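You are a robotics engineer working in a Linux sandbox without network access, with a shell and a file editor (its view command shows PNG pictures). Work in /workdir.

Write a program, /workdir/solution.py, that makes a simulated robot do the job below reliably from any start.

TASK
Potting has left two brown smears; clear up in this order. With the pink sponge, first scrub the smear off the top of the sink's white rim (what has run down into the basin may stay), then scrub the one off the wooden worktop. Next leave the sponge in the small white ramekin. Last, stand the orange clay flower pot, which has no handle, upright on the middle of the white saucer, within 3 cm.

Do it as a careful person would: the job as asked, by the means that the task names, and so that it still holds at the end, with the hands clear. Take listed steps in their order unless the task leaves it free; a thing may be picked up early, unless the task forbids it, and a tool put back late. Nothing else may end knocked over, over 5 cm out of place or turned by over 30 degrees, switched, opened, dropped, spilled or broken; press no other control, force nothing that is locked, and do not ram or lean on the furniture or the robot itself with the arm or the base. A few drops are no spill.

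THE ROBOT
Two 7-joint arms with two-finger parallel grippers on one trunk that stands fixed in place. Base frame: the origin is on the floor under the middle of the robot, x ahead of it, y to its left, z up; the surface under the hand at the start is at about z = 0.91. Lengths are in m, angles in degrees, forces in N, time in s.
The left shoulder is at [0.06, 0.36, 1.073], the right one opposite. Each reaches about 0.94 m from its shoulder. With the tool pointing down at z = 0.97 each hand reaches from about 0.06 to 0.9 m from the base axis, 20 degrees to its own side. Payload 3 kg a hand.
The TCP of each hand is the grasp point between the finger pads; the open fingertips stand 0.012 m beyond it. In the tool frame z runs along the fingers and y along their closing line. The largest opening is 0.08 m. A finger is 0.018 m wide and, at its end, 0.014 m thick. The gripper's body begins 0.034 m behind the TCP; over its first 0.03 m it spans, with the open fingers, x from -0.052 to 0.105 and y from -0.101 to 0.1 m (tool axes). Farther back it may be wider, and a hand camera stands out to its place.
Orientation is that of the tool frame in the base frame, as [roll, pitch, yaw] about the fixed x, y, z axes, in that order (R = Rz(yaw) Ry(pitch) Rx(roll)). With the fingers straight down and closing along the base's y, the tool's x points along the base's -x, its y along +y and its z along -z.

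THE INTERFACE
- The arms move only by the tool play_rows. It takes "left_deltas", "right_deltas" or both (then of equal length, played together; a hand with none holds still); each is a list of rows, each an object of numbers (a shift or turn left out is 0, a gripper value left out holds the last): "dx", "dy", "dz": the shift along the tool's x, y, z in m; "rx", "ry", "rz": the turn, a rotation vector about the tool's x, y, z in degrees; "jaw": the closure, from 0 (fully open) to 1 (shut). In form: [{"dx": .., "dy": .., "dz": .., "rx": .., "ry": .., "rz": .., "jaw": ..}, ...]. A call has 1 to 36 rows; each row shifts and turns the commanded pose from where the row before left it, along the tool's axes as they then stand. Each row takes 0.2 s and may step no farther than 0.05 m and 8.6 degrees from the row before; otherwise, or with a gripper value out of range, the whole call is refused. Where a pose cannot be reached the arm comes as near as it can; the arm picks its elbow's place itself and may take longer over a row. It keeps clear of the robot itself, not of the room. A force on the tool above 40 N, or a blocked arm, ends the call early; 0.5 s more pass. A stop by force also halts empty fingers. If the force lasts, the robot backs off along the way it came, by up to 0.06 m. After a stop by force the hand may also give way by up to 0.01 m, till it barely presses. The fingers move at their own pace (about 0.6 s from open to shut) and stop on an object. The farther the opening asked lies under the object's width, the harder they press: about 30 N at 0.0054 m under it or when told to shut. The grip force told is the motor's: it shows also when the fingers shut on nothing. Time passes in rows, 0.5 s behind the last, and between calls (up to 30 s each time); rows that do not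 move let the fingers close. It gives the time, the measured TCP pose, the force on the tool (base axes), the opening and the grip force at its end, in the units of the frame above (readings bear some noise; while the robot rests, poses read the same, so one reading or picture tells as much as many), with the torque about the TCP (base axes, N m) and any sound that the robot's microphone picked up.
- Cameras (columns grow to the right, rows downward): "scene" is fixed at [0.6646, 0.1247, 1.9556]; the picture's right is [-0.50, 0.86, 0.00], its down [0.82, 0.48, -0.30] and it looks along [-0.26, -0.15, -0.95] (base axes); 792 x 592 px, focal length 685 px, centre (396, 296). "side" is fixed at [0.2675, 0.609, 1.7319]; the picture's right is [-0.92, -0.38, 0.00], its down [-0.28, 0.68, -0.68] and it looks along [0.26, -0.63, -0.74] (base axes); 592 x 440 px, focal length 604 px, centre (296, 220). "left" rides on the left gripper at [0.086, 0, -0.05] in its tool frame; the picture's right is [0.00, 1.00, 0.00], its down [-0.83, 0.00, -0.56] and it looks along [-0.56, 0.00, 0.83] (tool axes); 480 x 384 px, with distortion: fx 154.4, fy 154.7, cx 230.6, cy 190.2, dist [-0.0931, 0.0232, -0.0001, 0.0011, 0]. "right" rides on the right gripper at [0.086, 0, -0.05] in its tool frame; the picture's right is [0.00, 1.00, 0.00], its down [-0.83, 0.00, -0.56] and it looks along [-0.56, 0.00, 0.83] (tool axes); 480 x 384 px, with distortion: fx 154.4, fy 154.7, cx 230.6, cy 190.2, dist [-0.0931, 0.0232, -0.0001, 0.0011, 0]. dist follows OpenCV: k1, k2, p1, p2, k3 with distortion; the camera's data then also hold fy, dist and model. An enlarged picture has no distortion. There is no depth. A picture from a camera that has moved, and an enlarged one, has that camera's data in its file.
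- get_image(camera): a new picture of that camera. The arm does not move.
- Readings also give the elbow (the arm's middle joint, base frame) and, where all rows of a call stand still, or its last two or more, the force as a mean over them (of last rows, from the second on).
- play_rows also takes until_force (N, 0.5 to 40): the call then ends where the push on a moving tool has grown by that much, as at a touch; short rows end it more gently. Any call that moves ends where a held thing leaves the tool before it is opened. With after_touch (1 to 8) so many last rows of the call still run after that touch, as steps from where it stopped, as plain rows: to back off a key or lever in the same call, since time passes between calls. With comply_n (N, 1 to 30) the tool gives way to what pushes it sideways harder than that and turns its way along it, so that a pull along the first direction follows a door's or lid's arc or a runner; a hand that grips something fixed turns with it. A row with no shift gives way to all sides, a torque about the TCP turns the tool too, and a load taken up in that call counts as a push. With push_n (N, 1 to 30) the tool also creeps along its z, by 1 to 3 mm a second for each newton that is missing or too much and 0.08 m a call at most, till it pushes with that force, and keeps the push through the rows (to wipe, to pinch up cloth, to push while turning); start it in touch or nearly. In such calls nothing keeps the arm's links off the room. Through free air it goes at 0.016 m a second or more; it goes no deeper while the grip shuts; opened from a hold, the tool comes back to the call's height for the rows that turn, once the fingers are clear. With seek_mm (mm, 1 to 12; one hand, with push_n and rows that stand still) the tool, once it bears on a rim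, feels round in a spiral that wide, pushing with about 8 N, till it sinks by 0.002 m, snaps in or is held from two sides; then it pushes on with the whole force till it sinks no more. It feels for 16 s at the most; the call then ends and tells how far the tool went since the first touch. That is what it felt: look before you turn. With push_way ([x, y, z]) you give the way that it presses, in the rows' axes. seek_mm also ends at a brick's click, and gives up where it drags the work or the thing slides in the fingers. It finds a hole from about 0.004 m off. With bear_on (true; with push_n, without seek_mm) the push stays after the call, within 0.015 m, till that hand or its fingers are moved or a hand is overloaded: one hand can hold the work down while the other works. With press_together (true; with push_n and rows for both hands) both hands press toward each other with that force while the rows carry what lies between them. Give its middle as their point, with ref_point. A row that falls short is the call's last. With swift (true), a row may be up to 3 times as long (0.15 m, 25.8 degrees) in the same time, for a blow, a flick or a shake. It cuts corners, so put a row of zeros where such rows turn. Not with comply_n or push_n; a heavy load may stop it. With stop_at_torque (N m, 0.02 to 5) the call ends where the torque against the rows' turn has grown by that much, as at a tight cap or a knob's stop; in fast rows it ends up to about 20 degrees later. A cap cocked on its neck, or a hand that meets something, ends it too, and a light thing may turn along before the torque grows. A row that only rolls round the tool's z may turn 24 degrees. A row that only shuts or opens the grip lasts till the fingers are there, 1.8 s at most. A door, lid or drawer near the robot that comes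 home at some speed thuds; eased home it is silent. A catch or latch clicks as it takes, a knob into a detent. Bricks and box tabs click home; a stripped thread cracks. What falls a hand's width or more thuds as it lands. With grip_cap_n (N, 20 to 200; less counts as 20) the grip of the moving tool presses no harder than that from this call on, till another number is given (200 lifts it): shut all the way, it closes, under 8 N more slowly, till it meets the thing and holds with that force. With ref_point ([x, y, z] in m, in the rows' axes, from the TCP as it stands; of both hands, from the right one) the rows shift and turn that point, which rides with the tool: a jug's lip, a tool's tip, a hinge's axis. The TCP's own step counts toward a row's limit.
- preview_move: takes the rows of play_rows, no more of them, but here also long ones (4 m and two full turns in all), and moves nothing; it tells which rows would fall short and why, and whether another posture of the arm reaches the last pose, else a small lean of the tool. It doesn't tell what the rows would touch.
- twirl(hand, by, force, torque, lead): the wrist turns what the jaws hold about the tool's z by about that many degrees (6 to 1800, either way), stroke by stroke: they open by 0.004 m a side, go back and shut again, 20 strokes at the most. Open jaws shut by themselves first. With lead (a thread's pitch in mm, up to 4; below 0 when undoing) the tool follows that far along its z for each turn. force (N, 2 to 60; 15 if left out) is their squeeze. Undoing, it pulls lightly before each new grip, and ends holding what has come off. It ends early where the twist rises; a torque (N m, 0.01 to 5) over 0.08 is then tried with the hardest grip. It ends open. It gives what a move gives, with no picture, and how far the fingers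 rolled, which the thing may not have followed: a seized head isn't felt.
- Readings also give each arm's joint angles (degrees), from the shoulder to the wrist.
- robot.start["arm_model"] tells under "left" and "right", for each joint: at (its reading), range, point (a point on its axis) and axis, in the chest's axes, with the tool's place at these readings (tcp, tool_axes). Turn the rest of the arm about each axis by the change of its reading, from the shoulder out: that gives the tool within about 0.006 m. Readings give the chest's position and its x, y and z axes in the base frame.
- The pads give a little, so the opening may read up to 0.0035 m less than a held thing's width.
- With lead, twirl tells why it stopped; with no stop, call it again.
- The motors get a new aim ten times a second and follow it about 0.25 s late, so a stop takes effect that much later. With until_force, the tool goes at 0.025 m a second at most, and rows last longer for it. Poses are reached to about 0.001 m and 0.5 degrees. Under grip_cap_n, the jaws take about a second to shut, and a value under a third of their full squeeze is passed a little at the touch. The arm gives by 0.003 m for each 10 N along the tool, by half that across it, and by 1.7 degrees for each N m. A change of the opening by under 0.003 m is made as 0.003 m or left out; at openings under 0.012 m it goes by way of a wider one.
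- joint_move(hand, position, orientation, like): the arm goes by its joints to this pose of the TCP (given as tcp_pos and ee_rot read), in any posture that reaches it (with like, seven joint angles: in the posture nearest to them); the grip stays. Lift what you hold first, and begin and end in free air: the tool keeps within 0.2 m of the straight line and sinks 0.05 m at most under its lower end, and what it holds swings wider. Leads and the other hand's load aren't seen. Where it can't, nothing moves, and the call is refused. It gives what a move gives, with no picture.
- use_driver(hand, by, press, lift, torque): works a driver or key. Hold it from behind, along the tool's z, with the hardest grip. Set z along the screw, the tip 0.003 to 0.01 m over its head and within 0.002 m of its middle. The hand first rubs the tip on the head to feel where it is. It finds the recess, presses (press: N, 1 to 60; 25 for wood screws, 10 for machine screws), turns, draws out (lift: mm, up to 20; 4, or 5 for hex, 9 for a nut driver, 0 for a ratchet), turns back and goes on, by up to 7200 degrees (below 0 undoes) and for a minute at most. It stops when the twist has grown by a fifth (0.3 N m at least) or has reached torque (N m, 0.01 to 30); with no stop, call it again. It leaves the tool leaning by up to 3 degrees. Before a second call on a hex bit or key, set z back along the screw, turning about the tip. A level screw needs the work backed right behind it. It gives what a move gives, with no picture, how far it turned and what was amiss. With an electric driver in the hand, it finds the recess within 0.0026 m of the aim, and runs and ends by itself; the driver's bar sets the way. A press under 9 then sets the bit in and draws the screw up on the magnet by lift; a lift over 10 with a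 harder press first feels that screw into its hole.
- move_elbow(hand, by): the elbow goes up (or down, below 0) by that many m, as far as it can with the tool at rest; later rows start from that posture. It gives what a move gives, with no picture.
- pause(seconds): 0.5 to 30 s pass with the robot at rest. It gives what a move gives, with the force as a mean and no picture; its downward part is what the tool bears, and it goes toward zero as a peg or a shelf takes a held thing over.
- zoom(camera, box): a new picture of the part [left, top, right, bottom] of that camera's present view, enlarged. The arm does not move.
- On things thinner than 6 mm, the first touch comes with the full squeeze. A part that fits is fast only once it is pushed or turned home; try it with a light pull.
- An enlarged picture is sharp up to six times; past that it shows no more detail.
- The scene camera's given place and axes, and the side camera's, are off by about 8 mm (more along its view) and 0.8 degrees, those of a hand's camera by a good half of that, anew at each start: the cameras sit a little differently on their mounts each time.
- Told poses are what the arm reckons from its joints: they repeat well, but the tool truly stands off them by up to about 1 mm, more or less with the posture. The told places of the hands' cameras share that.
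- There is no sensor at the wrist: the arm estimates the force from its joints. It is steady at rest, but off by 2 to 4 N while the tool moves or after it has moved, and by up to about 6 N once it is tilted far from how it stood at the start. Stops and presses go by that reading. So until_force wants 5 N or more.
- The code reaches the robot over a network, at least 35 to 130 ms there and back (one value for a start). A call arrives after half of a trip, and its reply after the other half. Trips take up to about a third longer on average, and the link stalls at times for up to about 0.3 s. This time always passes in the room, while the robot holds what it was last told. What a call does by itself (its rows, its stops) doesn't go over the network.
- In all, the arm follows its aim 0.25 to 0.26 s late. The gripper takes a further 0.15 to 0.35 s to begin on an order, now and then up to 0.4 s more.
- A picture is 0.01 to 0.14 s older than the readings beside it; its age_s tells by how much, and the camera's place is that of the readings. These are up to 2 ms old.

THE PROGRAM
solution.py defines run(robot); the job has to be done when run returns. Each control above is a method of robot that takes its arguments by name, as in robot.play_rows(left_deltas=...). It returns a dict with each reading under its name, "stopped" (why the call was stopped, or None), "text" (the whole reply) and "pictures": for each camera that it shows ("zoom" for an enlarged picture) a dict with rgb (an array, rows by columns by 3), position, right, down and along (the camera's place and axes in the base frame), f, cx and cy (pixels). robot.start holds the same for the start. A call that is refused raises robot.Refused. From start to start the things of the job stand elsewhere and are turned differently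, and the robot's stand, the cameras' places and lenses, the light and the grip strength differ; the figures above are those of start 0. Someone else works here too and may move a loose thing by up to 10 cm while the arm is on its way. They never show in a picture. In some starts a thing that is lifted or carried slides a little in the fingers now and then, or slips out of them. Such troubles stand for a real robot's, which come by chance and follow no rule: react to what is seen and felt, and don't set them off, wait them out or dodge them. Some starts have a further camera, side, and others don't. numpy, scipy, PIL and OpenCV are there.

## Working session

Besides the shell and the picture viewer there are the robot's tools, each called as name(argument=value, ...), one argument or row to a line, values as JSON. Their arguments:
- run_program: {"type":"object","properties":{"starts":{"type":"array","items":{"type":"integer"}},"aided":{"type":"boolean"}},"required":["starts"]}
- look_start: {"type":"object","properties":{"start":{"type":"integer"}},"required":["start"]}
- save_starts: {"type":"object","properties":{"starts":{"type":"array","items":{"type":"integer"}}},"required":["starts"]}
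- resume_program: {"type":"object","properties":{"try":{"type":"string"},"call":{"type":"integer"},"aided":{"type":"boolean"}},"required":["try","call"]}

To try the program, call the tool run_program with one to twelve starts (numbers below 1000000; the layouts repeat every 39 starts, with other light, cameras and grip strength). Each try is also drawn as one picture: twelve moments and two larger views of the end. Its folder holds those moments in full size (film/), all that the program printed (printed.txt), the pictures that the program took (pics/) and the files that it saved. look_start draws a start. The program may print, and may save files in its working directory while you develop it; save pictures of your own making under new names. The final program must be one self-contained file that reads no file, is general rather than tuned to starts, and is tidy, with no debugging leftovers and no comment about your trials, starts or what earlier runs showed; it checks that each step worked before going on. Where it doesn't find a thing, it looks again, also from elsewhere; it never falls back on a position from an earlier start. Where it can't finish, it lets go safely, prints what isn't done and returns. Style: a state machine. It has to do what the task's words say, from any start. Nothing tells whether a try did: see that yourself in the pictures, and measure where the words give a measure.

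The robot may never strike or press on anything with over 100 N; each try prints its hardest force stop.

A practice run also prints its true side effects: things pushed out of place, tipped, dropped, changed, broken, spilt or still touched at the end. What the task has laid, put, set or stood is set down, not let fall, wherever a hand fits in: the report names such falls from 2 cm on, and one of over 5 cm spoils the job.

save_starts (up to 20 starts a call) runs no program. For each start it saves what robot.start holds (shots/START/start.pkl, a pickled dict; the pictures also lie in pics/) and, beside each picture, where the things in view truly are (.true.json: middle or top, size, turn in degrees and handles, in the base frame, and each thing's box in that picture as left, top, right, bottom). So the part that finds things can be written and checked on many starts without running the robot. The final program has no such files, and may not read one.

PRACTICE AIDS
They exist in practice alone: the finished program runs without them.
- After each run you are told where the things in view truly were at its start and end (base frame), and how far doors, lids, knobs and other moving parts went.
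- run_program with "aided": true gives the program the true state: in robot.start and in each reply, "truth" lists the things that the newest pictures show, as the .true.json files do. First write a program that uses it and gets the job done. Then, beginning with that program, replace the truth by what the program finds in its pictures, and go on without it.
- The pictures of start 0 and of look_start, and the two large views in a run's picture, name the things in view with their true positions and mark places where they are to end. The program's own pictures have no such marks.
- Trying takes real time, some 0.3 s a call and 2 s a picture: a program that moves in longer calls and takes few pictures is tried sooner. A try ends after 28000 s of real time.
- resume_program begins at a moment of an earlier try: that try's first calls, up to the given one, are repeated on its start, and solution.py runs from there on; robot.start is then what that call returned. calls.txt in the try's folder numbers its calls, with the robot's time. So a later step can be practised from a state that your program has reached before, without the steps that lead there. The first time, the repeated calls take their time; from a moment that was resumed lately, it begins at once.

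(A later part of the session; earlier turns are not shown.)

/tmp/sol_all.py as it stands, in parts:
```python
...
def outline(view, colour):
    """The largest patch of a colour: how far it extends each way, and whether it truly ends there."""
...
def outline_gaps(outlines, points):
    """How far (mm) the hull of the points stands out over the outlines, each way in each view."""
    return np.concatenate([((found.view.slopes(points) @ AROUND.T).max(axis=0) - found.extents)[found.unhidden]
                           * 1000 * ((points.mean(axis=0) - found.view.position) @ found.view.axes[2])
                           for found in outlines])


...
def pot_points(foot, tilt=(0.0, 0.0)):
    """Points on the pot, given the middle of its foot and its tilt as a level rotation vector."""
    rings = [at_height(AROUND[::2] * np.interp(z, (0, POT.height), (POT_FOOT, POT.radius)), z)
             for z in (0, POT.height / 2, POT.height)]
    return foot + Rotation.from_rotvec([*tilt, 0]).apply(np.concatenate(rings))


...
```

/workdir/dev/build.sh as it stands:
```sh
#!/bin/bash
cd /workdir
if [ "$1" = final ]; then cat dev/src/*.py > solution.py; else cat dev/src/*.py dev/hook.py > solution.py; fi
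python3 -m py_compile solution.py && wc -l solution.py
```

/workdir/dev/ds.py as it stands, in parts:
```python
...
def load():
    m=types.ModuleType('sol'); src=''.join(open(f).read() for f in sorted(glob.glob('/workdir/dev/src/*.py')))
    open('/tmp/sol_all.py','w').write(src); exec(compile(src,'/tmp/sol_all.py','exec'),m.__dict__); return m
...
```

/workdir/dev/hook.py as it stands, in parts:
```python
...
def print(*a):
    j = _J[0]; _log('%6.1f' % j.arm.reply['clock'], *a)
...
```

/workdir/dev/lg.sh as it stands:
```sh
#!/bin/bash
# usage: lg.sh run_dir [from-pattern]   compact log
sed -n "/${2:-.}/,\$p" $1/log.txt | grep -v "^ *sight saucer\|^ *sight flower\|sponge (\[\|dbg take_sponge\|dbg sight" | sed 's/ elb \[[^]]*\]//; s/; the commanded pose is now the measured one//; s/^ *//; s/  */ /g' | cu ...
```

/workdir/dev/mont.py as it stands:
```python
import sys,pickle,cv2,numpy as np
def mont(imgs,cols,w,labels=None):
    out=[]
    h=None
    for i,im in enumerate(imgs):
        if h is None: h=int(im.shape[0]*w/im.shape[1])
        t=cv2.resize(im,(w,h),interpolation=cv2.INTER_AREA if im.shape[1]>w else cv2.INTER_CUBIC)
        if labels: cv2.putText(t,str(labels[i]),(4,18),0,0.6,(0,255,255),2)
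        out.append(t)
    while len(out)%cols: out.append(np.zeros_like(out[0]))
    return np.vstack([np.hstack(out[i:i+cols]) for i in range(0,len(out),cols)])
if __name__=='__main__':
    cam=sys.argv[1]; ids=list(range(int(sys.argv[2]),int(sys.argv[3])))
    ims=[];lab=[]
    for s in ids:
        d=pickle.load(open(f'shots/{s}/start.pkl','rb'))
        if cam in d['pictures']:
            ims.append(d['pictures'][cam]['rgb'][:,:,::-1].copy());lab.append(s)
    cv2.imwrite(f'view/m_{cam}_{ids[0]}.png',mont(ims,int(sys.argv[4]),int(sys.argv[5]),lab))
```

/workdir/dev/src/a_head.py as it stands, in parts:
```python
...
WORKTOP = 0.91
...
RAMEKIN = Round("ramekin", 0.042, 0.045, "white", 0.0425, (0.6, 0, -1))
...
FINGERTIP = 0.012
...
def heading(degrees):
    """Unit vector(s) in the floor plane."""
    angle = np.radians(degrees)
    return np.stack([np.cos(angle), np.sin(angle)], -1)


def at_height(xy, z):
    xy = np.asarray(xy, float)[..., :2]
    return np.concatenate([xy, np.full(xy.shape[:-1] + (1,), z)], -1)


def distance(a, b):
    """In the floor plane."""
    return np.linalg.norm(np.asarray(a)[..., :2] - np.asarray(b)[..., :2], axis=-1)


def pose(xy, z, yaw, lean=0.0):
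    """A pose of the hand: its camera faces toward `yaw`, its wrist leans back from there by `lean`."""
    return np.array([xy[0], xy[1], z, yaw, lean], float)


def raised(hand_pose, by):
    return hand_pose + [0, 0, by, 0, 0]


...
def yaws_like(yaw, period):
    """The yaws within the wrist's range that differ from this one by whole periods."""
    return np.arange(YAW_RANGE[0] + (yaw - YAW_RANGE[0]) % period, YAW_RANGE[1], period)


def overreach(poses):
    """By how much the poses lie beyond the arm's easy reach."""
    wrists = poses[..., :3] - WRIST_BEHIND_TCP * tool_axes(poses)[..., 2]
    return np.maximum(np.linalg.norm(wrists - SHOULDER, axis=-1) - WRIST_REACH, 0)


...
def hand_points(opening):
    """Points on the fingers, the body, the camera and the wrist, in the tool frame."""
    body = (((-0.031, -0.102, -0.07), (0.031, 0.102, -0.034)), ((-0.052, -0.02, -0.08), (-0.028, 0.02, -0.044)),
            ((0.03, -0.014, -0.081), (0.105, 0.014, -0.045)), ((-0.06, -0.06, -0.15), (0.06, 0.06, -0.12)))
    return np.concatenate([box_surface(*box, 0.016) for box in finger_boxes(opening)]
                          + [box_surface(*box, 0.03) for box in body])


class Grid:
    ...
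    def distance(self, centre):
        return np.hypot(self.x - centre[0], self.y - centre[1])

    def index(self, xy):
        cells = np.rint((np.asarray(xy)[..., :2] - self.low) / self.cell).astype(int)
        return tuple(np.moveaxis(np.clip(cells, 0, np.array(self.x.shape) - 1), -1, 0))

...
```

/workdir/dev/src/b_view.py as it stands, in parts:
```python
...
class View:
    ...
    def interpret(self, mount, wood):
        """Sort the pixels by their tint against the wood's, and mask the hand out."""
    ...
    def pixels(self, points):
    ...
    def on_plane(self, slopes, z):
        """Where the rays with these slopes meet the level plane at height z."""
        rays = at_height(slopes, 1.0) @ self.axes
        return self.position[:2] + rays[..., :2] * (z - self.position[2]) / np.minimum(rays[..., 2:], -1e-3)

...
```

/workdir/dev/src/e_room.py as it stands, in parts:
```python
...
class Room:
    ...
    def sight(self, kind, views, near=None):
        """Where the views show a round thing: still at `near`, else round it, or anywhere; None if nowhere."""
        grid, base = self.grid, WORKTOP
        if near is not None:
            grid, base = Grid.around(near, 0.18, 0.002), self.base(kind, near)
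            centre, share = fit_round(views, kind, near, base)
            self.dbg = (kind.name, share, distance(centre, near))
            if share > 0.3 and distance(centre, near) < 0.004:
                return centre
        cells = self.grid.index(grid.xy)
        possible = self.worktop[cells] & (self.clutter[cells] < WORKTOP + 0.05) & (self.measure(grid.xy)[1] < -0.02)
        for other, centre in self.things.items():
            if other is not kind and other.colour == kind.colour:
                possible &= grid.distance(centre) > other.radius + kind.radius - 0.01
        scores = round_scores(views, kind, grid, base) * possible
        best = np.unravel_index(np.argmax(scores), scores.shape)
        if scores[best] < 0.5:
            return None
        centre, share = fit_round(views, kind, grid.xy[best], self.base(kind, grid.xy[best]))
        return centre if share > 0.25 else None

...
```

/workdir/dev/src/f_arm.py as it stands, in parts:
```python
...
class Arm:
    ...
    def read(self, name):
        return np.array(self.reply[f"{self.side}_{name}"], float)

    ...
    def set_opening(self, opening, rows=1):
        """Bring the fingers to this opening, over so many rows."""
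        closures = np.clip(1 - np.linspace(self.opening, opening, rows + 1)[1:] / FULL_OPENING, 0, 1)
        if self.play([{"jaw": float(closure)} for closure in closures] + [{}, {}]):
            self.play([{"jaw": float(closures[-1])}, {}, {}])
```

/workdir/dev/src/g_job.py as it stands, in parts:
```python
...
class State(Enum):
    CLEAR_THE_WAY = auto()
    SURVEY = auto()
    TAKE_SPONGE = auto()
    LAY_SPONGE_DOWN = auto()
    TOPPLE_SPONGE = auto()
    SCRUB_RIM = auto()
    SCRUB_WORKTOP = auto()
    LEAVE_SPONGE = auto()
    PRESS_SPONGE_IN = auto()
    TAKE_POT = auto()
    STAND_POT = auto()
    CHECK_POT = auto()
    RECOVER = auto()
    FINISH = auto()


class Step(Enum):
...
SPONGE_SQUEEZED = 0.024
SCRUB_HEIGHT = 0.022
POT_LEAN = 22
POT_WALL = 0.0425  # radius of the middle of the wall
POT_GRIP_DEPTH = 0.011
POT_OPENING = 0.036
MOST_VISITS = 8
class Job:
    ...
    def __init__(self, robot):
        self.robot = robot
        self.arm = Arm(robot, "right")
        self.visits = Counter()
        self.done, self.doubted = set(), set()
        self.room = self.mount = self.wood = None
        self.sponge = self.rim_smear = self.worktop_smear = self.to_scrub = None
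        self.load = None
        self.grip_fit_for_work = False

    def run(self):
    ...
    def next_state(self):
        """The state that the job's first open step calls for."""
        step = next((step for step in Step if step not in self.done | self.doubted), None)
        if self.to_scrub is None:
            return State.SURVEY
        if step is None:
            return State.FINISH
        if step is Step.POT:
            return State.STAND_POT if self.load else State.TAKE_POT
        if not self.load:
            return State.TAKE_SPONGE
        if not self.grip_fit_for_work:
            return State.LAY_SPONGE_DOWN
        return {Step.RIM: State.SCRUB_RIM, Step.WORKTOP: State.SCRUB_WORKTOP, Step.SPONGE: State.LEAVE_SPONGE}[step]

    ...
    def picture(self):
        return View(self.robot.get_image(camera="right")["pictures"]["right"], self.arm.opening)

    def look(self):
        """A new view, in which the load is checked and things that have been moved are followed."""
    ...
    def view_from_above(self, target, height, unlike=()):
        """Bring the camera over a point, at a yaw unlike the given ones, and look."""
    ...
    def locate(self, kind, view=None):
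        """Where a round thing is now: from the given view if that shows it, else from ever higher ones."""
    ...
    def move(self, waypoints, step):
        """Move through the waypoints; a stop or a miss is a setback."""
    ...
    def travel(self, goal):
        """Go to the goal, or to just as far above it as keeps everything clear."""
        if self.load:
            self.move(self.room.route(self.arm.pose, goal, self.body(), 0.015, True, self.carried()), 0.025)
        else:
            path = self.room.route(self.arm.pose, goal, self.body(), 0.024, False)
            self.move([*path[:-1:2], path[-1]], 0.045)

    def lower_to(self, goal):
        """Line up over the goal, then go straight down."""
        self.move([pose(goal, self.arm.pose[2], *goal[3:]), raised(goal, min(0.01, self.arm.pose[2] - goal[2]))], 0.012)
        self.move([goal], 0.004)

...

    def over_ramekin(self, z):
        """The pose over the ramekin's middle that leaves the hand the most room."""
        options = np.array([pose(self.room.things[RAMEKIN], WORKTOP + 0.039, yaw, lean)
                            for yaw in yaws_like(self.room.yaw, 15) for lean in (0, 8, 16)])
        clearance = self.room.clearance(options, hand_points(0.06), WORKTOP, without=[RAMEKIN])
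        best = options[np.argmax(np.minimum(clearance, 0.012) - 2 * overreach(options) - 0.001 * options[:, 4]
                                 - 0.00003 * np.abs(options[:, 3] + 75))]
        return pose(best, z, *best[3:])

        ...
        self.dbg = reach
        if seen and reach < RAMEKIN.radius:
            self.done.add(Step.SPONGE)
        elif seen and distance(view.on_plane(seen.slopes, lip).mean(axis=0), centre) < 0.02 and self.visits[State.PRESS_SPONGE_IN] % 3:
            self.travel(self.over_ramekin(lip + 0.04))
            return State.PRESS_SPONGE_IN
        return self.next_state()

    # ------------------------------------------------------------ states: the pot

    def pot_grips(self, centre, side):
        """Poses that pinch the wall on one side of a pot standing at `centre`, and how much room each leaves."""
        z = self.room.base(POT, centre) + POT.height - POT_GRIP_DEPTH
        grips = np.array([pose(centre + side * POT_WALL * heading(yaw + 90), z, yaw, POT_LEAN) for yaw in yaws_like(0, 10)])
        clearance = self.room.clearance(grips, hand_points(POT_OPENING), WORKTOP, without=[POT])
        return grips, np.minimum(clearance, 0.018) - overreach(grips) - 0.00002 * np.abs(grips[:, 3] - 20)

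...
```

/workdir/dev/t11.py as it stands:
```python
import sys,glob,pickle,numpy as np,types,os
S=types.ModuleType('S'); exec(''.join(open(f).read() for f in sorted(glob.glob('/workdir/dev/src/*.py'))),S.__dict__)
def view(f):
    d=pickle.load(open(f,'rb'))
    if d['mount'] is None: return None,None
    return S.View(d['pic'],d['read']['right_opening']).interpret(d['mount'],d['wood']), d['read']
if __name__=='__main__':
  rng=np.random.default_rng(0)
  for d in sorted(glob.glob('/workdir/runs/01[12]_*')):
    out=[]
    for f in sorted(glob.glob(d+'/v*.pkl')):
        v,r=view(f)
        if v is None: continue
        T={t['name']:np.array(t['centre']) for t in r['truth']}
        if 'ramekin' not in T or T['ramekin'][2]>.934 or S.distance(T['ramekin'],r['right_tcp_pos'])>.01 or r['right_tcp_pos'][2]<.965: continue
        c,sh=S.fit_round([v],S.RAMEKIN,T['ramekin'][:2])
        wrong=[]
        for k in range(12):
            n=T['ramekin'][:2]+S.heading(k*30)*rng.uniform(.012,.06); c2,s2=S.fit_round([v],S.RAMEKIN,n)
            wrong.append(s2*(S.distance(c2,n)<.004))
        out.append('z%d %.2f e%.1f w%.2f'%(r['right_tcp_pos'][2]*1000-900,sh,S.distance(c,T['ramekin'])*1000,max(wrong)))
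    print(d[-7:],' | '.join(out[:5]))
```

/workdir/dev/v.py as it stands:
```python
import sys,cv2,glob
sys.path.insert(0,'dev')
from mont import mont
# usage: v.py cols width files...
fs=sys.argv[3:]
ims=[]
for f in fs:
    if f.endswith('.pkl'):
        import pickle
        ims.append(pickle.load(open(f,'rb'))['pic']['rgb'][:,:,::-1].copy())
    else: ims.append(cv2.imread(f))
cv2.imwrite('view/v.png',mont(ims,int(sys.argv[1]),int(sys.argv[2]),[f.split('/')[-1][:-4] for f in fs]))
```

```bash
cd /workdir
python3 - <<'E'
p='dev/src/e_room.py'; s=open(p).read()
s=s.replace("            self.dbg = (kind.name, share, distance(centre, near))\n            if share > 0.3 and","            if share > 0.45 and")
open(p,'w').write(s)
p='dev/src/g_job.py'; s=open(p).read()
a=s.index('    def over_ramekin'); b=s.index('    # ------------------------------------------------------------ states: the pot')
s=s[:a]+'''    def ramekin_stance(self):
        """The yaw and lean that leave the hand the most room with its fingers in the ramekin."""
        options = np.array([[pose(self.room.things[RAMEKIN] + way * heading(yaw), PRESSED_IN, yaw, lean) for way in (0, PRESS_OFFSET)]
                            for yaw in yaws_like(self.room.yaw, 15) for lean in (0, 8, 16)])
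        clearance = self.room.clearance(options, hand_points(0.06), WORKTOP, without=[RAMEKIN]).min(axis=1)
        yaw, lean = options[:, 0, 3:].T
        best = np.argmax(np.minimum(clearance, 0.012) - 2 * overreach(options[:, 1]) - 0.001 * lean - 0.00003 * np.abs(yaw + 75))
        return yaw[best], lean[best]

    def leave_sponge(self):
        """Lower the sponge into the ramekin's mouth and open there: inside, the fingers have no room to open.

        The sponge is longer than the ramekin is wide. Set a little forward, it stays up at its far end.
        """
        self.stance, self.high_end = self.ramekin_stance(), 1
        release = LIP + FINGERTIP + 0.002
        ahead = 0.003 * heading(self.stance[0])
        self.travel(pose(self.room.things[RAMEKIN] + ahead, release + 0.03, *self.stance))
        for z in (release + 0.018, release):
            spot = self.locate(RAMEKIN, self.look()) + ahead
            if not self.grip_fit_for_work or distance(spot, self.arm.pose) > 0.008:
                return self.next_state()
            self.lower_to(pose(spot, z, *self.stance))
        view = self.picture().interpret(self.mount, self.wood)
        found = self.room.sight(RAMEKIN, [view], self.room.things[RAMEKIN])
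        if found is not None and distance(found, self.arm.pose) > 0.02:
            self.room.things[RAMEKIN] = found
            return State.LEAVE_SPONGE
        self.load = None
        self.arm.set_opening(0.06, rows=5)
        self.move([raised(self.arm.pose, 0.031)], 0.005)
        return State.PRESS_SPONGE_IN

    def press_sponge_in(self):
        """Press the sponge's high end down into the ramekin with the shut fingertips."""
        self.arm.set_opening(0.0)
        aside = self.high_end * PRESS_OFFSET * heading(self.stance[0])
        self.travel(pose(self.room.things[RAMEKIN] + aside, LIP + 0.045, *self.stance))
        spot = self.locate(RAMEKIN, self.look()) + aside
        if distance(spot, self.arm.pose) < 0.008:
            self.lower_to(pose(spot, LIP + 0.025, *self.stance))
            self.move([pose(spot, PRESSED_IN, *self.stance)], 0.003)
            self.move([pose(spot, LIP + 0.045, *self.stance)], 0.008)
        return State.CHECK_SPONGE

    def check_sponge(self):
        """See from above that the sponge lies in the ramekin, and whether an end of it stands out."""
        view = self.view_from_above(self.room.things[RAMEKIN], LIP + 0.07)
        centre = self.locate(RAMEKIN, view)
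        seen = outline(view, "pink")
        if seen is None or distance(view.on_plane(seen.slopes, LIP).mean(axis=0), centre) > 0.02:
            return State.TAKE_SPONGE
        edge = view.on_plane(seen.slopes, LIP) - centre
        farthest = edge[np.argmax(np.linalg.norm(edge, axis=1))]
        self.dbg = np.linalg.norm(farthest)
        if np.linalg.norm(farthest) > RAMEKIN.radius and self.visits[State.PRESS_SPONGE_IN] < 3:
            self.high_end = np.sign(farthest @ heading(self.stance[0]))
            return State.PRESS_SPONGE_IN
        self.done.add(Step.SPONGE)
        return self.next_state()

'''+s[b:]
s=s.replace("    PRESS_SPONGE_IN = auto()\n","    PRESS_SPONGE_IN = auto()\n    CHECK_SPONGE = auto()\n")
s=s.replace("SCRUB_HEIGHT = 0.022\n","SCRUB_HEIGHT = 0.022\nLIP = WORKTOP + RAMEKIN.height\nPRESSED_IN = LIP - 0.006\nPRESS_OFFSET = 0.014\n")
s=s.replace("""        if not self.load:
            return State.TAKE_SPONGE
""","""        if not self.load:
            left_there = step is Step.SPONGE and self.stance and distance(self.sponge.centre, self.room.things[RAMEKIN]) < RAMEKIN.radius
            return State.CHECK_SPONGE if left_there else State.TAKE_SPONGE
""")
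s=s.replace("        self.load = None\n        self.grip_fit_for_work = False\n","        self.load = self.load_width = None\n        self.grip_fit_for_work = False\n        self.stance = self.high_end = self.pot_side = None\n")
open(p,'w').write(s)
E
dev/build.sh
```

```text
1392 solution.py
```

run_program(
  starts=[0,5,20,34],
  aided=true,
)

```text
start 0: the program ran to its end; ended at 203 s after 130 calls; force stops 0; side effects: none; picture: runs/014_start0/film.png
truly, at the start (base frame, m): pink sponge middle [0.43, 0.03, 0.923]; ramekin middle [0.533, -0.02, 0.933], turned 178.0 degrees; flower pot middle [0.53, -0.12, 0.95], turned -90.0 degrees; saucer middle [0.765, -0.041, 0.92], turned 99.0 degrees; kettle lid middle [0.655, -0.287, 1.125], turned to -0.0 degrees (shut 0.0, open 82.0); kettle middle [0.645, -0.313, 1.024], turned -110.0 degrees; tap spout middle [0.762, 0.395, 1.175], turned to 0.0 degrees (shut -50.0, open 50.0); kettle switch middle [0.546, -0.302, 0.948], turned to 0.0 degrees (shut 0.0, open 14.0); kettle base middle [0.656, -0.283, 0.921], turned -110.0 degrees; red mug middle [0.406, -0.348, 0.956], turned -70.0 degrees; long spoon middle [0.41, -0.23, 0.913], turned -82.0 degrees; kettle plug middle [0.871, -0.4, 1.114], turned -90.0 degrees; kettle socket switch middle [0.879, -0.426, 1.149], turned to 9.0 degrees (shut -9.0, open 9.0); cold tap middle [0.83, 0.324, 0.97], turned to 0.0 degrees (shut 0.0, open 90.0); kettle cord middle [0.837, -0.381, 0.963]; salad spinner lid middle [0.438, -0.59, 1.051], turned to -0.0 degrees (shut 0.0, open 100.0)
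truly, at the end (base frame, m): pink sponge middle [0.533, -0.021, 0.935]; ramekin middle [0.533, -0.02, 0.933], turned 178.0 degrees; flower pot middle [0.767, -0.04, 0.959], turned -88.0 degrees; saucer middle [0.766, -0.041, 0.92], turned 99.0 degrees; kettle lid middle [0.655, -0.287, 1.125], turned to -0.0 degrees (shut 0.0, open 82.0); red mug middle [0.406, -0.348, 0.956], turned -70.0 degrees; long spoon middle [0.41, -0.23, 0.913], turned -82.0 degrees; kettle switch middle [0.546, -0.302, 0.948], turned to 0.0 degrees (shut 0.0, open 14.0); kettle middle [0.645, -0.313, 1.024], turned -110.0 degrees; kettle base middle [0.656, -0.283, 0.921], turned -110.0 degrees; salad spinner lid middle [0.438, -0.59, 1.051], turned to -0.0 degrees (shut 0.0, open 100.0)
truly, parts that move: kettle lid turns from 0 (shut) to 82 (open) degrees: -0 at the start, -0 to -0 on the way, -0 at the end; tap spout turns from -50 (shut) to 50 (open) degrees: 0 at the start, 0 to 0 on the way, 0 at the end; kettle switch turns from 0 (shut) to 14 (open) degrees: 0 at the start, 0 to 0 on the way, 0 at the end; kettle socket switch turns from -9 (shut) to 9 (open) degrees: 9 at the start, 9 to 9 on the way, 9 at the end; cold tap turns from 0 (shut) to 90 (open) degrees: 0 at the start, 0 to 0 on the way, 0 at the end; salad spinner lid turns from 0 (shut) to 100 (open) degrees: -0 at the start, -0 to -0 on the way, -0 at the end; salad spinner basket turns from 0 (shut) to 360 (open) degrees: -0 at the start, -0 to -0 on the way, -0 at the end
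done ['POT', 'RIM', 'SPONGE', 'WORKTOP'] visits {'TAKE_POT': 5, 'RECOVER': 4} cpu 8

start 5: the program ran to its end; ended at 220 s after 140 calls; force stops 0; side effects: none; picture: runs/014_start5/film.png
truly, at the start (base frame, m): pink sponge middle [0.38, -0.02, 0.923]; ramekin middle [0.507, -0.011, 0.933], turned -51.0 degrees; flower pot middle [0.396, -0.203, 0.95], turned -82.0 degrees; saucer middle [0.672, -0.099, 0.92], turned 89.0 degrees; kettle lid middle [0.605, -0.337, 1.125], turned to -0.0 degrees (shut 0.0, open 82.0); kettle middle [0.595, -0.363, 1.024], turned -110.0 degrees; tap spout middle [0.712, 0.345, 1.175], turned to 0.0 degrees (shut -50.0, open 50.0); kettle switch middle [0.496, -0.352, 0.948], turned to 0.0 degrees (shut 0.0, open 14.0); sink plug middle [0.78, 0.12, 0.947], turned -90.0 degrees; kettle base middle [0.606, -0.333, 0.921], turned -110.0 degrees; cold tap middle [0.78, 0.274, 0.97], turned to 0.0 degrees (shut 0.0, open 90.0); kettle plug middle [0.821, -0.45, 1.114], turned -90.0 degrees; fox planter middle [0.893, 0.087, 1.068], turned -90.0 degrees; kettle socket switch middle [0.829, -0.476, 1.149], turned to 9.0 degrees (shut -9.0, open 9.0); red mug middle [0.356, -0.397, 0.956], turned -70.0 degrees; vinegar cruet middle [0.913, 0.22, 1.085], turned -90.0 degrees
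truly, at the end (base frame, m): pink sponge middle [0.507, -0.009, 0.933]; ramekin middle [0.507, -0.008, 0.933], turned -52.0 degrees; flower pot middle [0.317, -0.203, 0.95], turned -82.0 degrees; saucer middle [0.672, -0.099, 0.92], turned 89.0 degrees; kettle lid middle [0.605, -0.337, 1.125], turned to -0.0 degrees (shut 0.0, open 82.0); long spoon middle [0.36, -0.28, 0.913], turned -82.0 degrees; kettle switch middle [0.496, -0.352, 0.948], turned to 0.0 degrees (shut 0.0, open 14.0); red mug middle [0.356, -0.397, 0.956], turned -70.0 degrees; kettle middle [0.595, -0.363, 1.024], turned -110.0 degrees; kettle base middle [0.606, -0.333, 0.921], turned -110.0 degrees; tap spout middle [0.712, 0.345, 1.175], turned to 0.0 degrees (shut -50.0, open 50.0)
truly, parts that move: kettle lid turns from 0 (shut) to 82 (open) degrees: -0 at the start, -0 to -0 on the way, -0 at the end; tap spout turns from -50 (shut) to 50 (open) degrees: 0 at the start, 0 to 0 on the way, 0 at the end; kettle switch turns from 0 (shut) to 14 (open) degrees: 0 at the start, 0 to 0 on the way, 0 at the end; cold tap turns from 0 (shut) to 90 (open) degrees: 0 at the start, 0 to 0 on the way, 0 at the end; kettle socket switch turns from -9 (shut) to 9 (open) degrees: 9 at the start, 9 to 9 on the way, 9 at the end; salad spinner lid turns from 0 (shut) to 100 (open) degrees: -0 at the start, -0 to -0 on the way, -0 at the end; salad spinner basket turns from 0 (shut) to 360 (open) degrees: -0 at the start, -0 to -0 on the way, -0 at the end
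done ['RIM', 'SPONGE', 'WORKTOP'] visits {'TAKE_POT': 9, 'RECOVER': 8} cpu 8

start 20: the program ran to its end; ended at 205 s after 127 calls; force stops 0; side effects: none; picture: runs/014_start20/film.png
truly, at the start (base frame, m): pink sponge middle [0.38, -0.07, 0.923]; ramekin middle [0.466, -0.065, 0.933], turned 174.0 degrees; flower pot middle [0.439, -0.202, 0.95], turned -9.0 degrees; saucer middle [0.71, -0.094, 0.92], turned 158.0 degrees; kettle lid middle [0.605, -0.387, 1.125], turned to -0.0 degrees (shut 0.0, open 82.0); kettle switch middle [0.496, -0.402, 0.948], turned to 0.0 degrees (shut 0.0, open 14.0); kettle middle [0.595, -0.413, 1.024], turned -110.0 degrees; long spoon middle [0.36, -0.33, 0.913], turned -82.0 degrees; red mug middle [0.356, -0.447, 0.956], turned -70.0 degrees; tap spout middle [0.712, 0.295, 1.175], turned to 0.0 degrees (shut -50.0, open 50.0); kettle base middle [0.606, -0.383, 0.921], turned -110.0 degrees; sink plug middle [0.78, 0.07, 0.947], turned -90.0 degrees; fox planter middle [0.893, 0.037, 1.068], turned -90.0 degrees; cold tap middle [0.78, 0.224, 0.97], turned to 0.0 degrees (shut 0.0, open 90.0); salad spinner lid middle [0.389, -0.69, 1.051], turned to -0.0 degrees (shut 0.0, open 100.0); kettle plug middle [0.821, -0.5, 1.114], turned -90.0 degrees
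truly, at the end (base frame, m): pink sponge middle [0.466, -0.065, 0.933]; ramekin middle [0.466, -0.064, 0.933], turned 173.0 degrees; flower pot middle [0.714, -0.094, 0.96], turned -3.0 degrees; saucer middle [0.71, -0.094, 0.92], turned 158.0 degrees; kettle lid middle [0.605, -0.387, 1.125], turned to -0.0 degrees (shut 0.0, open 82.0); long spoon middle [0.36, -0.33, 0.913], turned -82.0 degrees; kettle switch middle [0.496, -0.402, 0.948], turned to 0.0 degrees (shut 0.0, open 14.0); red mug middle [0.356, -0.447, 0.956], turned -70.0 degrees; kettle middle [0.595, -0.413, 1.024], turned -110.0 degrees; kettle base middle [0.606, -0.383, 0.921], turned -110.0 degrees; tap spout middle [0.712, 0.295, 1.175], turned to 0.0 degrees (shut -50.0, open 50.0)
truly, parts that move: kettle lid turns from 0 (shut) to 82 (open) degrees: -0 at the start, -0 to -0 on the way, -0 at the end; kettle switch turns from 0 (shut) to 14 (open) degrees: 0 at the start, 0 to 0 on the way, 0 at the end; tap spout turns from -50 (shut) to 50 (open) degrees: 0 at the start, 0 to 0 on the way, 0 at the end; cold tap turns from 0 (shut) to 90 (open) degrees: 0 at the start, 0 to 0 on the way, 0 at the end; salad spinner lid turns from 0 (shut) to 100 (open) degrees: -0 at the start, -0 to -0 on the way, -0 at the end; kettle socket switch turns from -9 (shut) to 9 (open) degrees: 9 at the start, 9 to 9 on the way, 9 at the end; hot tap turns from 0 (shut) to 90 (open) degrees: 0 at the start, 0 to 0 on the way, 0 at the end
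done ['POT', 'RIM', 'SPONGE', 'WORKTOP'] visits {'TAKE_SPONGE': 2, 'TAKE_POT': 2} cpu 8

start 34: the program ran to its end; ended at 188 s after 115 calls; force stops 0; side effects: none; picture: runs/014_start34/film.png
truly, at the start (base frame, m): pink sponge middle [0.48, -0.02, 0.923]; ramekin middle [0.654, 0.004, 0.933], turned -126.0 degrees; flower pot middle [0.56, -0.159, 0.95], turned -91.0 degrees; saucer middle [0.836, -0.046, 0.92], turned 152.0 degrees; kettle lid middle [0.705, -0.337, 1.125], turned to -0.0 degrees (shut 0.0, open 82.0); tap spout middle [0.812, 0.345, 1.175], turned to 0.0 degrees (shut -50.0, open 50.0); kettle switch middle [0.596, -0.352, 0.948], turned to 0.0 degrees (shut 0.0, open 14.0); kettle middle [0.695, -0.363, 1.024], turned -110.0 degrees; red mug middle [0.456, -0.398, 0.956], turned -70.0 degrees; long spoon middle [0.46, -0.28, 0.913], turned -82.0 degrees; kettle base middle [0.706, -0.333, 0.921], turned -110.0 degrees; cold tap middle [0.88, 0.274, 0.97], turned to 0.0 degrees (shut 0.0, open 90.0); salad spinner lid middle [0.488, -0.64, 1.051], turned to -0.0 degrees (shut 0.0, open 100.0); sink plug middle [0.88, 0.12, 0.947], turned -90.0 degrees; hand soap pump middle [0.841, 0.545, 1.083], slid to -0.0 (shut 0.0, open 0.016); hot tap middle [0.88, 0.416, 0.97], turned to 0.0 degrees (shut 0.0, open 90.0)
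truly, at the end (base frame, m): pink sponge middle [0.653, 0.006, 0.934]; ramekin middle [0.653, 0.006, 0.933], turned -126.0 degrees; flower pot middle [0.841, -0.046, 0.96], turned -93.0 degrees; saucer middle [0.838, -0.046, 0.92], turned 151.0 degrees; long spoon middle [0.46, -0.28, 0.913], turned -82.0 degrees; red mug middle [0.456, -0.398, 0.956], turned -70.0 degrees; kettle lid middle [0.705, -0.337, 1.125], turned to -0.0 degrees (shut 0.0, open 82.0); kettle switch middle [0.596, -0.352, 0.948], turned to 0.0 degrees (shut 0.0, open 14.0); kettle middle [0.695, -0.363, 1.024], turned -110.0 degrees
truly, parts that move: kettle lid turns from 0 (shut) to 82 (open) degrees: -0 at the start, -0 to -0 on the way, -0 at the end; tap spout turns from -50 (shut) to 50 (open) degrees: 0 at the start, 0 to 0 on the way, 0 at the end; kettle switch turns from 0 (shut) to 14 (open) degrees: 0 at the start, 0 to 0 on the way, 0 at the end; cold tap turns from 0 (shut) to 90 (open) degrees: 0 at the start, 0 to 0 on the way, 0 at the end; salad spinner lid turns from 0 (shut) to 100 (open) degrees: -0 at the start, -0 to -0 on the way, -0 at the end; hand soap pump slides from 0 (shut) to 16 (open) mm: -0 at the start, -0 to -0 on the way, -0 at the end; hot tap turns from 0 (shut) to 90 (open) degrees: 0 at the start, 0 to 0 on the way, 0 at the end
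done ['RIM', 'SPONGE', 'WORKTOP'] visits {'TAKE_POT': 9, 'RECOVER': 8} cpu 7
```

```bash
cd /workdir && f(){ sed -n '/TAKE_POT/,$p' $1/log.txt | grep -v "sight ramekin" | sed 's/ F \[[^]]*\]//; s/; the commanded pose is now the measured one//; s/^ *//; s/  */ /g; s/np.float64//g' | cut -c1-170; }; f runs/014_start34 | head -62; echo; f runs/014_start5 | head -22
```

```text
122.8 TAKE_POT
pic 20 [0.573, -0.182, 1.06, -60.1, 0.0] op 0.0361 gf 0.2 elb [ 0.1 -0.17 1.34] 
sight saucer ([0.8362, -0.0471], 'err', [0.2, -1.1])
sight flower pot ([0.5605, -0.1592], 'err', [0.5, -0.2])
sight flower pot ([0.5605, -0.1592], 'err', [0.5, -0.2])
pic 21 [0.546, -0.12, 1.011, 20.262, 22.1] op 0.0361 gf 0.1 elb [ 0.07 -0.25 1.38] 
dbg take_pot (([-0.0094, 0.001 , -0.0012]), (([0.0238, 0.1269]), (0.5205229121028432)))
pic 22 [0.546, -0.119, 0.979, 20.013, 22.101] op 0.0361 gf 0.0 elb [ 0.1 -0.25 1.38] 
dbg take_pot (([-0.0077, -0.0026, -0.0042]), (([-0.0284, 0.1384]), (0.8489082480471097)))
pic 23 [0.545, -0.119, 0.993, 20.002, 22.204] op 0.0036 gf 29.7 elb [ 0.09 -0.25 1.38] er pot[0.557, -0.155, 0.961] tilt 4
dbg hold_pot (([ 0.0367, -0.0329, 0.0645]), ([4.1275, 9.1154]), (0.673330060784558))
140.5 STAND_POT
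pic 24 [0.822, -0.007, 1.02, 19.962, 22.1] op 0.0036 gf 30.2 elb [ 0.3 -0.17 1.2 ] er pot[0.833, -0.043, 0.989] tilt 3
dbg check_load 0.8155223018813453
sight saucer ([0.8364, -0.0459], 'err', [0.4, 0.1])
sight saucer ([0.8364, -0.0459], 'err', [0.4, 0.1])
pic 25 [0.834, -0.011, 1.01, 19.975, 22.1] op 0.0036 gf 29.6 elb [ 0.31 -0.18 1.18] er pot[0.846, -0.047, 0.979] tilt 3
dbg check_load 0.8065943685259933
sight saucer ([0.8367, -0.0459], 'err', [0.7, 0.1])
sight saucer ([0.8367, -0.0459], 'err', [0.7, 0.1])
pic 26 [0.835, -0.012, 1.007, 19.924, 22.3] op 0.0036 gf 30.1 elb [ 0.31 -0.18 1.18] er pot[0.847, -0.048, 0.976] tilt 3
dbg check_load 0.7871728641746674
sight saucer ([0.8367, -0.0458], 'err', [0.7, 0.2])
sight saucer ([0.8367, -0.0458], 'err', [0.7, 0.2])
STOP stopped in row 12 (right hand): the force on the tool changed by as much as was asked; the commanded pose now lies on the row's line, as far along as the tool got [ 
159.1 CHECK_POT
160.9 setback: the hand did not get to its place
160.9 RECOVER
161.9 TAKE_POT
164.2 setback: the hand did not get to its place
164.2 RECOVER
164.9 TAKE_POT
167.2 setback: the hand did not get to its place
167.2 RECOVER
168.0 TAKE_POT
170.2 setback: the hand did not get to its place
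170.2 RECOVER
171.0 TAKE_POT
173.2 setback: the hand did not get to its place
173.2 RECOVER
173.9 TAKE_POT
176.2 setback: the hand did not get to its place
176.2 RECOVER
177.0 TAKE_POT
179.3 setback: the hand did not get to its place
179.3 RECOVER
180.1 TAKE_POT
182.3 setback: the hand did not get to its place
182.3 RECOVER
183.2 giving up at TAKE_POT
188.3 done: scrub the smear off the sink's rim
188.3 done: scrub the smear off the worktop
188.3 done: leave the sponge in the ramekin
188.3 NOT DONE: stand the flower pot on the saucer

128.9 TAKE_POT
pic 20 [0.428, -0.26, 1.081, -59.8, 0.3] op 0.036 gf 0.0 elb [-0.01 -0.08 1.22] 
sight saucer ([0.6743, -0.0986], 'err', [2.3, 0.4])
sight flower pot ([0.3968, -0.2025], 'err', [0.8, 0.5])
sight flower pot ([0.3968, -0.2025], 'err', [0.8, 0.5])
pic 21 [0.382, -0.162, 1.011, 20.162, 22.1] op 0.036 gf 0.1 elb [-0.16 -0.16 1.2 ] er pot[0.317, -0.203, 0.95]
dbg take_pot None
141.2 setback: the pot is no longer where it was
141.2 RECOVER
142.2 TAKE_POT
pic 22 [0.454, -0.236, 1.06, -30.4, -0.2] op 0.036 gf 0.1 elb [-0. -0.09 1.25] 
sight saucer ([0.6751, -0.0983], 'err', [3.1, 0.7])
sight flower pot ([0.3179, -0.2024], 'err', [0.9, 0.6])
146.2 the flower pot has moved
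sight flower pot ([0.3179, -0.2024], 'err', [0.9, 0.6])
pic 23 [0.305, -0.162, 1.011, 19.947, 21.601] op 0.036 gf 0.1 elb [-0.22 -0.2 1.06] 
dbg take_pot (([-0.0092, -0.0002, 0.0008]), (([-0.0043, 0.1144]), (1.065261733400536)))
152.9 setback: the hand did not get to its place
152.9 RECOVER
153.9 TAKE_POT
pic 24 [0.375, -0.235, 1.06, -30.1, -0.2] op 0.036 gf 0.0 elb [-0.07 -0.09 1.2 ] 
sight saucer ([0.6776, -0.0977], 'err', [5.6, 1.3])
```

```bash
cd /workdir && cat > dev/t12.py <<'E'
import sys; sys.path.insert(0,'/workdir/dev')
from t11 import *
import cv2
from scipy.optimize import least_squares
ims=[];O=[]
for f in ['014_start34/v020','014_start34/v021','014_start34/v022','014_start34/v023','014_start34/v024','014_start34/v026','014_start5/v023','014_start0/v021']:
    v,r=view('/workdir/runs/%s.pkl'%f); T={t['name']:t for t in r['truth']}; p=T['flower pot']
    im=pickle.load(open('/workdir/runs/%s.pkl'%f,'rb'))['pic']['rgb'][:,:,::-1].copy()
    im=cv2.resize(im,None,fx=3,fy=3,interpolation=cv2.INTER_CUBIC)
    m=cv2.resize(v.colours['clay'].astype(np.uint8),None,fx=3,fy=3,interpolation=cv2.INTER_NEAREST)
    cv2.drawContours(im,cv2.findContours(m,cv2.RETR_LIST,cv2.CHAIN_APPROX_NONE)[0],-1,(0,255,0),1)
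    px=v.pixels(S.pot_points(np.array(p['centre'])-[0,0,.04]))*3+1
    for q in px: cv2.circle(im,tuple(np.int32(q)),2,(255,0,0),-1)
    c=np.int32(px.mean(0)); ims.append(cv2.getRectSubPix(im,(400,400),tuple(map(float,c))))
print({k:v for k,v in p.items() if k!='corners'})
cv2.imwrite('/workdir/view/v.png',np.vstack([np.hstack(ims[:4]),np.hstack(ims[4:])]))
E
python3 dev/t12.py; python3 - <<'E'
import pickle
s=pickle.load(open('/workdir/shots/0/start.pkl','rb'))
import json; print(json.dumps(s['arm_model']['right'],default=str)[:1500])
E
```

```text
{'name': 'flower pot', 'centre': [0.53, -0.12, 0.95], 'size': [0.09, 0.09, 0.08], 'yaw': -90.0, 'tilt': 0, 'foot_top_z': [0.91, 0.99]}
{"at": [11.09, -8.6, 5.36, 106.79, 0.82, 81.78, 16.32], "range": [[-164.0, 164.0], [-99.0, 99.0], [-164.0, 164.0], [6.0, 174.0], [-164.0, 164.0], [-33.0, 179.0], [-209.0, 119.0]], "point": [[0.06, -0.36, 0.0], [0.06, -0.36, 0.0], [0.0136, -0.3691, 0.3124], [0.0919, -0.3459, 0.3247], [0.4677, -0.235, 0.3514], [0.4677, -0.235, 0.3514], [0.5521, -0.2103, 0.2444]], "axis": [[0.0, 0.0, 1.0], [-0.1923, 0.9813, 0.0], [-0.1467, -0.0288, 0.9888], [-0.2821, 0.9593, -0.014], [0.9501, 0.2773, -0.1431], [-0.2802, 0.9599, 0.0002], [-0.0001, 0.0002, -1.0]], "slides": [false, false, false, false, false, false, false], "tcp": [0.5521, -0.2103, 0.1444], "tool_axes": [[-1.0, 0.0008, 0.0001], [0.0008, 1.0, 0.0002], [-0.0001, 0.0002, -1.0]]}
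```

View /workdir/view/v.png

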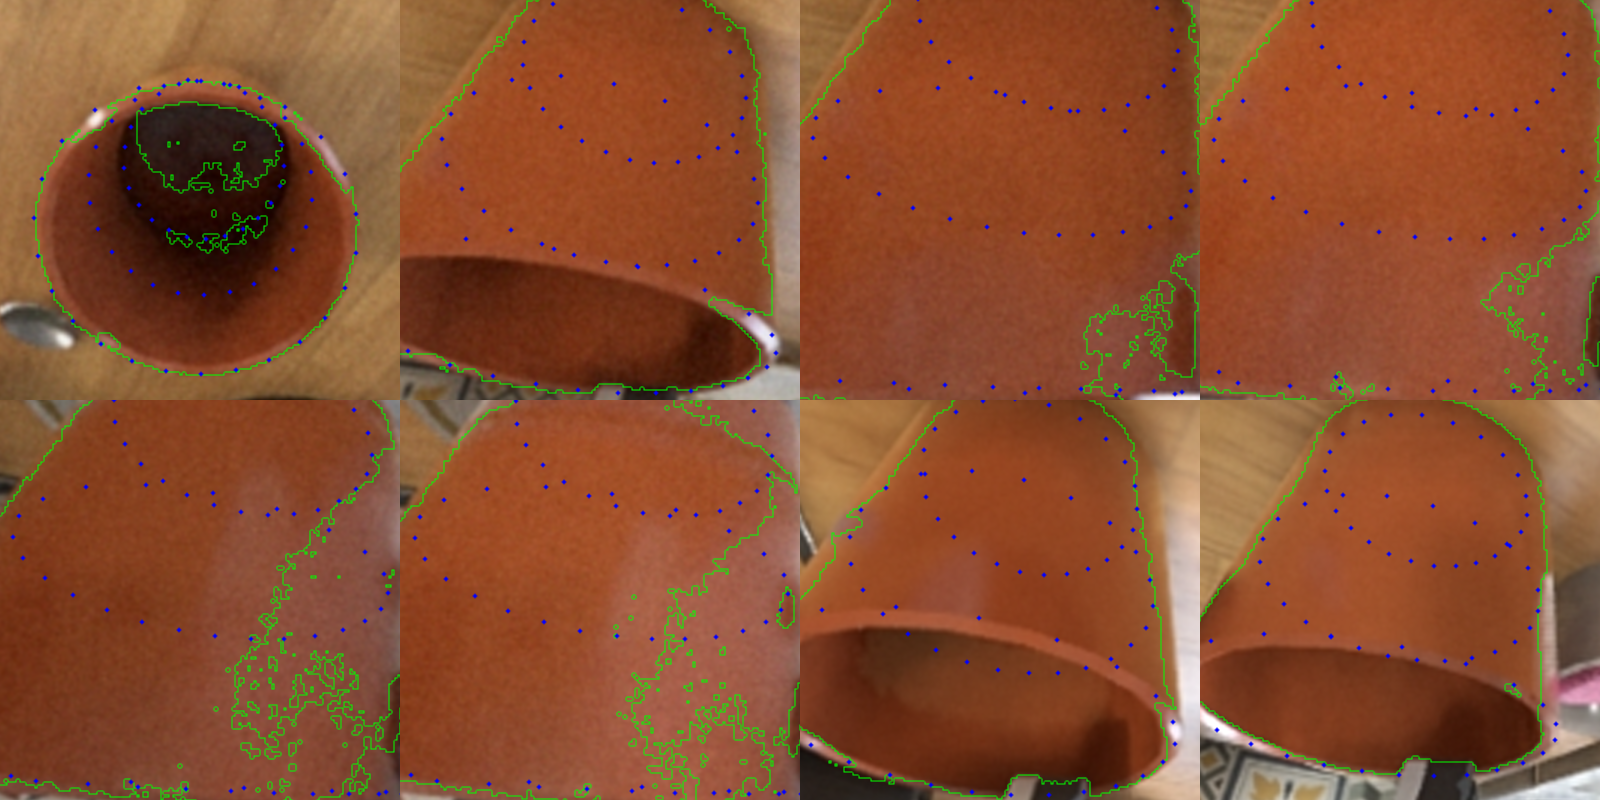

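```bash
cd /workdir && cat > dev/t13.py <<'E'
import sys; sys.path.insert(0,'/workdir/dev')
from t11 import *
import cv2
from scipy.optimize import least_squares
O=[];px=[];pk=[]
for d in sorted(glob.glob('/workdir/runs/014_*')):
  for f in sorted(glob.glob(d+'/v*.pkl'))[18:]:
    v,r=view(f); T={t['name']:t for t in r['truth']}; p=T.get('flower pot')
    if not p or S.distance(p['centre'],r['right_tcp_pos'])>.06 or r['right_tcp_pos'][2]>1.04: continue
    foot=np.array(p['centre'])-[0,0,.04]
    m=np.zeros(v.open.shape,np.uint8); cv2.fillConvexPoly(m,cv2.convexHull(v.pixels(S.pot_points(foot)).astype(np.int32)),1)
    m=(cv2.erode(m,np.ones((13,13),np.uint8))>0)&v.open
    px.append(np.c_[v.warmth[m],v.yellow[m],v.light[m]])
    if p['tilt']==0 and p['centre'][2]<.951:
        o=S.outline(v,'clay'); O.append((o,foot))
px=np.concatenate(px); print('pot',np.percentile(px,[.1,1,5,25,50,95],axis=0).T.round(2))
def g(x):
    out=[]
    for o,foot in O:
        pts=np.concatenate([S.at_height(S.AROUND*r,z) for r,z in ((x[0],0),(x[1],.04),(x[2],.08))])+foot
        out.append(S.outline_gaps([o],pts))
    return np.concatenate(out)
f=least_squares(g,[.036,.041,.045],loss='cauchy',f_scale=.7,x_scale=.001); print(len(O),f.x,np.median(abs(f.fun)))
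E
python3 dev/t13.py; python3 dev/v.py 4 400 runs/014_start34/v02{2,4,6}.pkl $(ls runs/014_start20/v*.pkl | tail -2 | head -1); dev/lg.sh runs/014_start20 TAKE_POT | grep -v ramekin | sed 's/ F \[[^]]*\]//; s/np.float64//g' | head -24
```

```text
pot [[ 0.19  0.24  0.27  0.3   0.32  0.4 ]
 [-0.3  -0.27 -0.16  0.08  0.16  0.24]
 [-1.21 -0.81 -0.53 -0.2  -0.11  0.08]]
20 [0.04008    0.03916176 0.04423985] 0.8612770287550144
145.6 TAKE_POT
pic 25 [0.496, -0.234, 1.079, -29.8, 0.2] op 0.036 gf 0.1 
pic 26 [0.425, -0.161, 1.011, 20.063, 21.8] op 0.036 gf 0.0 
dbg take_pot (([-0.0093, -0.0003, -0.0003]), (([0.018 , 0.1338]), (0.6614020009789705)))
pic 27 [0.425, -0.162, 0.979, 19.775, 22.1] op 0.036 gf 0.0 
dbg take_pot (([ 0.0019, -0.0149, -0.0065]), (([-0.1999, -0.0529]), (2.727515421802007)))
158.7 setback: the pot is no longer where it was
158.7 RECOVER
159.7 TAKE_POT
pic 28 [0.497, -0.235, 1.079, -29.599, -0.1] op 0.036 gf 0.0 
pic 29 [0.424, -0.161, 1.011, 20.0, 22.1] op 0.036 gf 0.0 
dbg take_pot (([-0.0092, -0.0001, -0.0002]), (([0.0164, 0.1327]), (0.570805889613677)))
pic 30 [0.425, -0.161, 0.978, 20.062, 22.1] op 0.036 gf 0.0 
dbg take_pot (([-0.0083, -0.0029, -0.0038]), (([-0.0061, 0.1709]), (1.0571696700187583)))
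pic 31 [0.424, -0.162, 0.992, 19.897, 21.804] op 0.0036 gf 42.2 er pot[0.441, -0.195, 0.962] tilt 4
dbg hold_pot (([ 0.0321, -0.0324, 0.0653]), ([ 3.7364, 11.7496]), (0.7183138104352759))
174.2 STAND_POT
pic 32 [0.695, -0.055, 1.023, 19.813, 22.201] op 0.0036 gf 42.3 er pot[0.711, -0.089, 0.993] tilt 3
dbg check_load 0.762854268978167
dbg hold_pot (([ 0.03 , -0.033 , 0.0667]), ([ 4.2427, 11.6927]), (1.0118769770236113))
pic 33 [0.702, -0.063, 1.012, 19.862, 22.2] op 0.0036 gf 42.5 er pot[0.718, -0.097, 0.982] tilt 3
dbg check_load 0.8830116398998085
pic 34 [0.702, -0.061, 1.007, 19.862, 22.2] op 0.0036 gf 41.7 er pot[0.719, -0.096, 0.977] tilt 3
dbg check_load 0.8521275819283264
```

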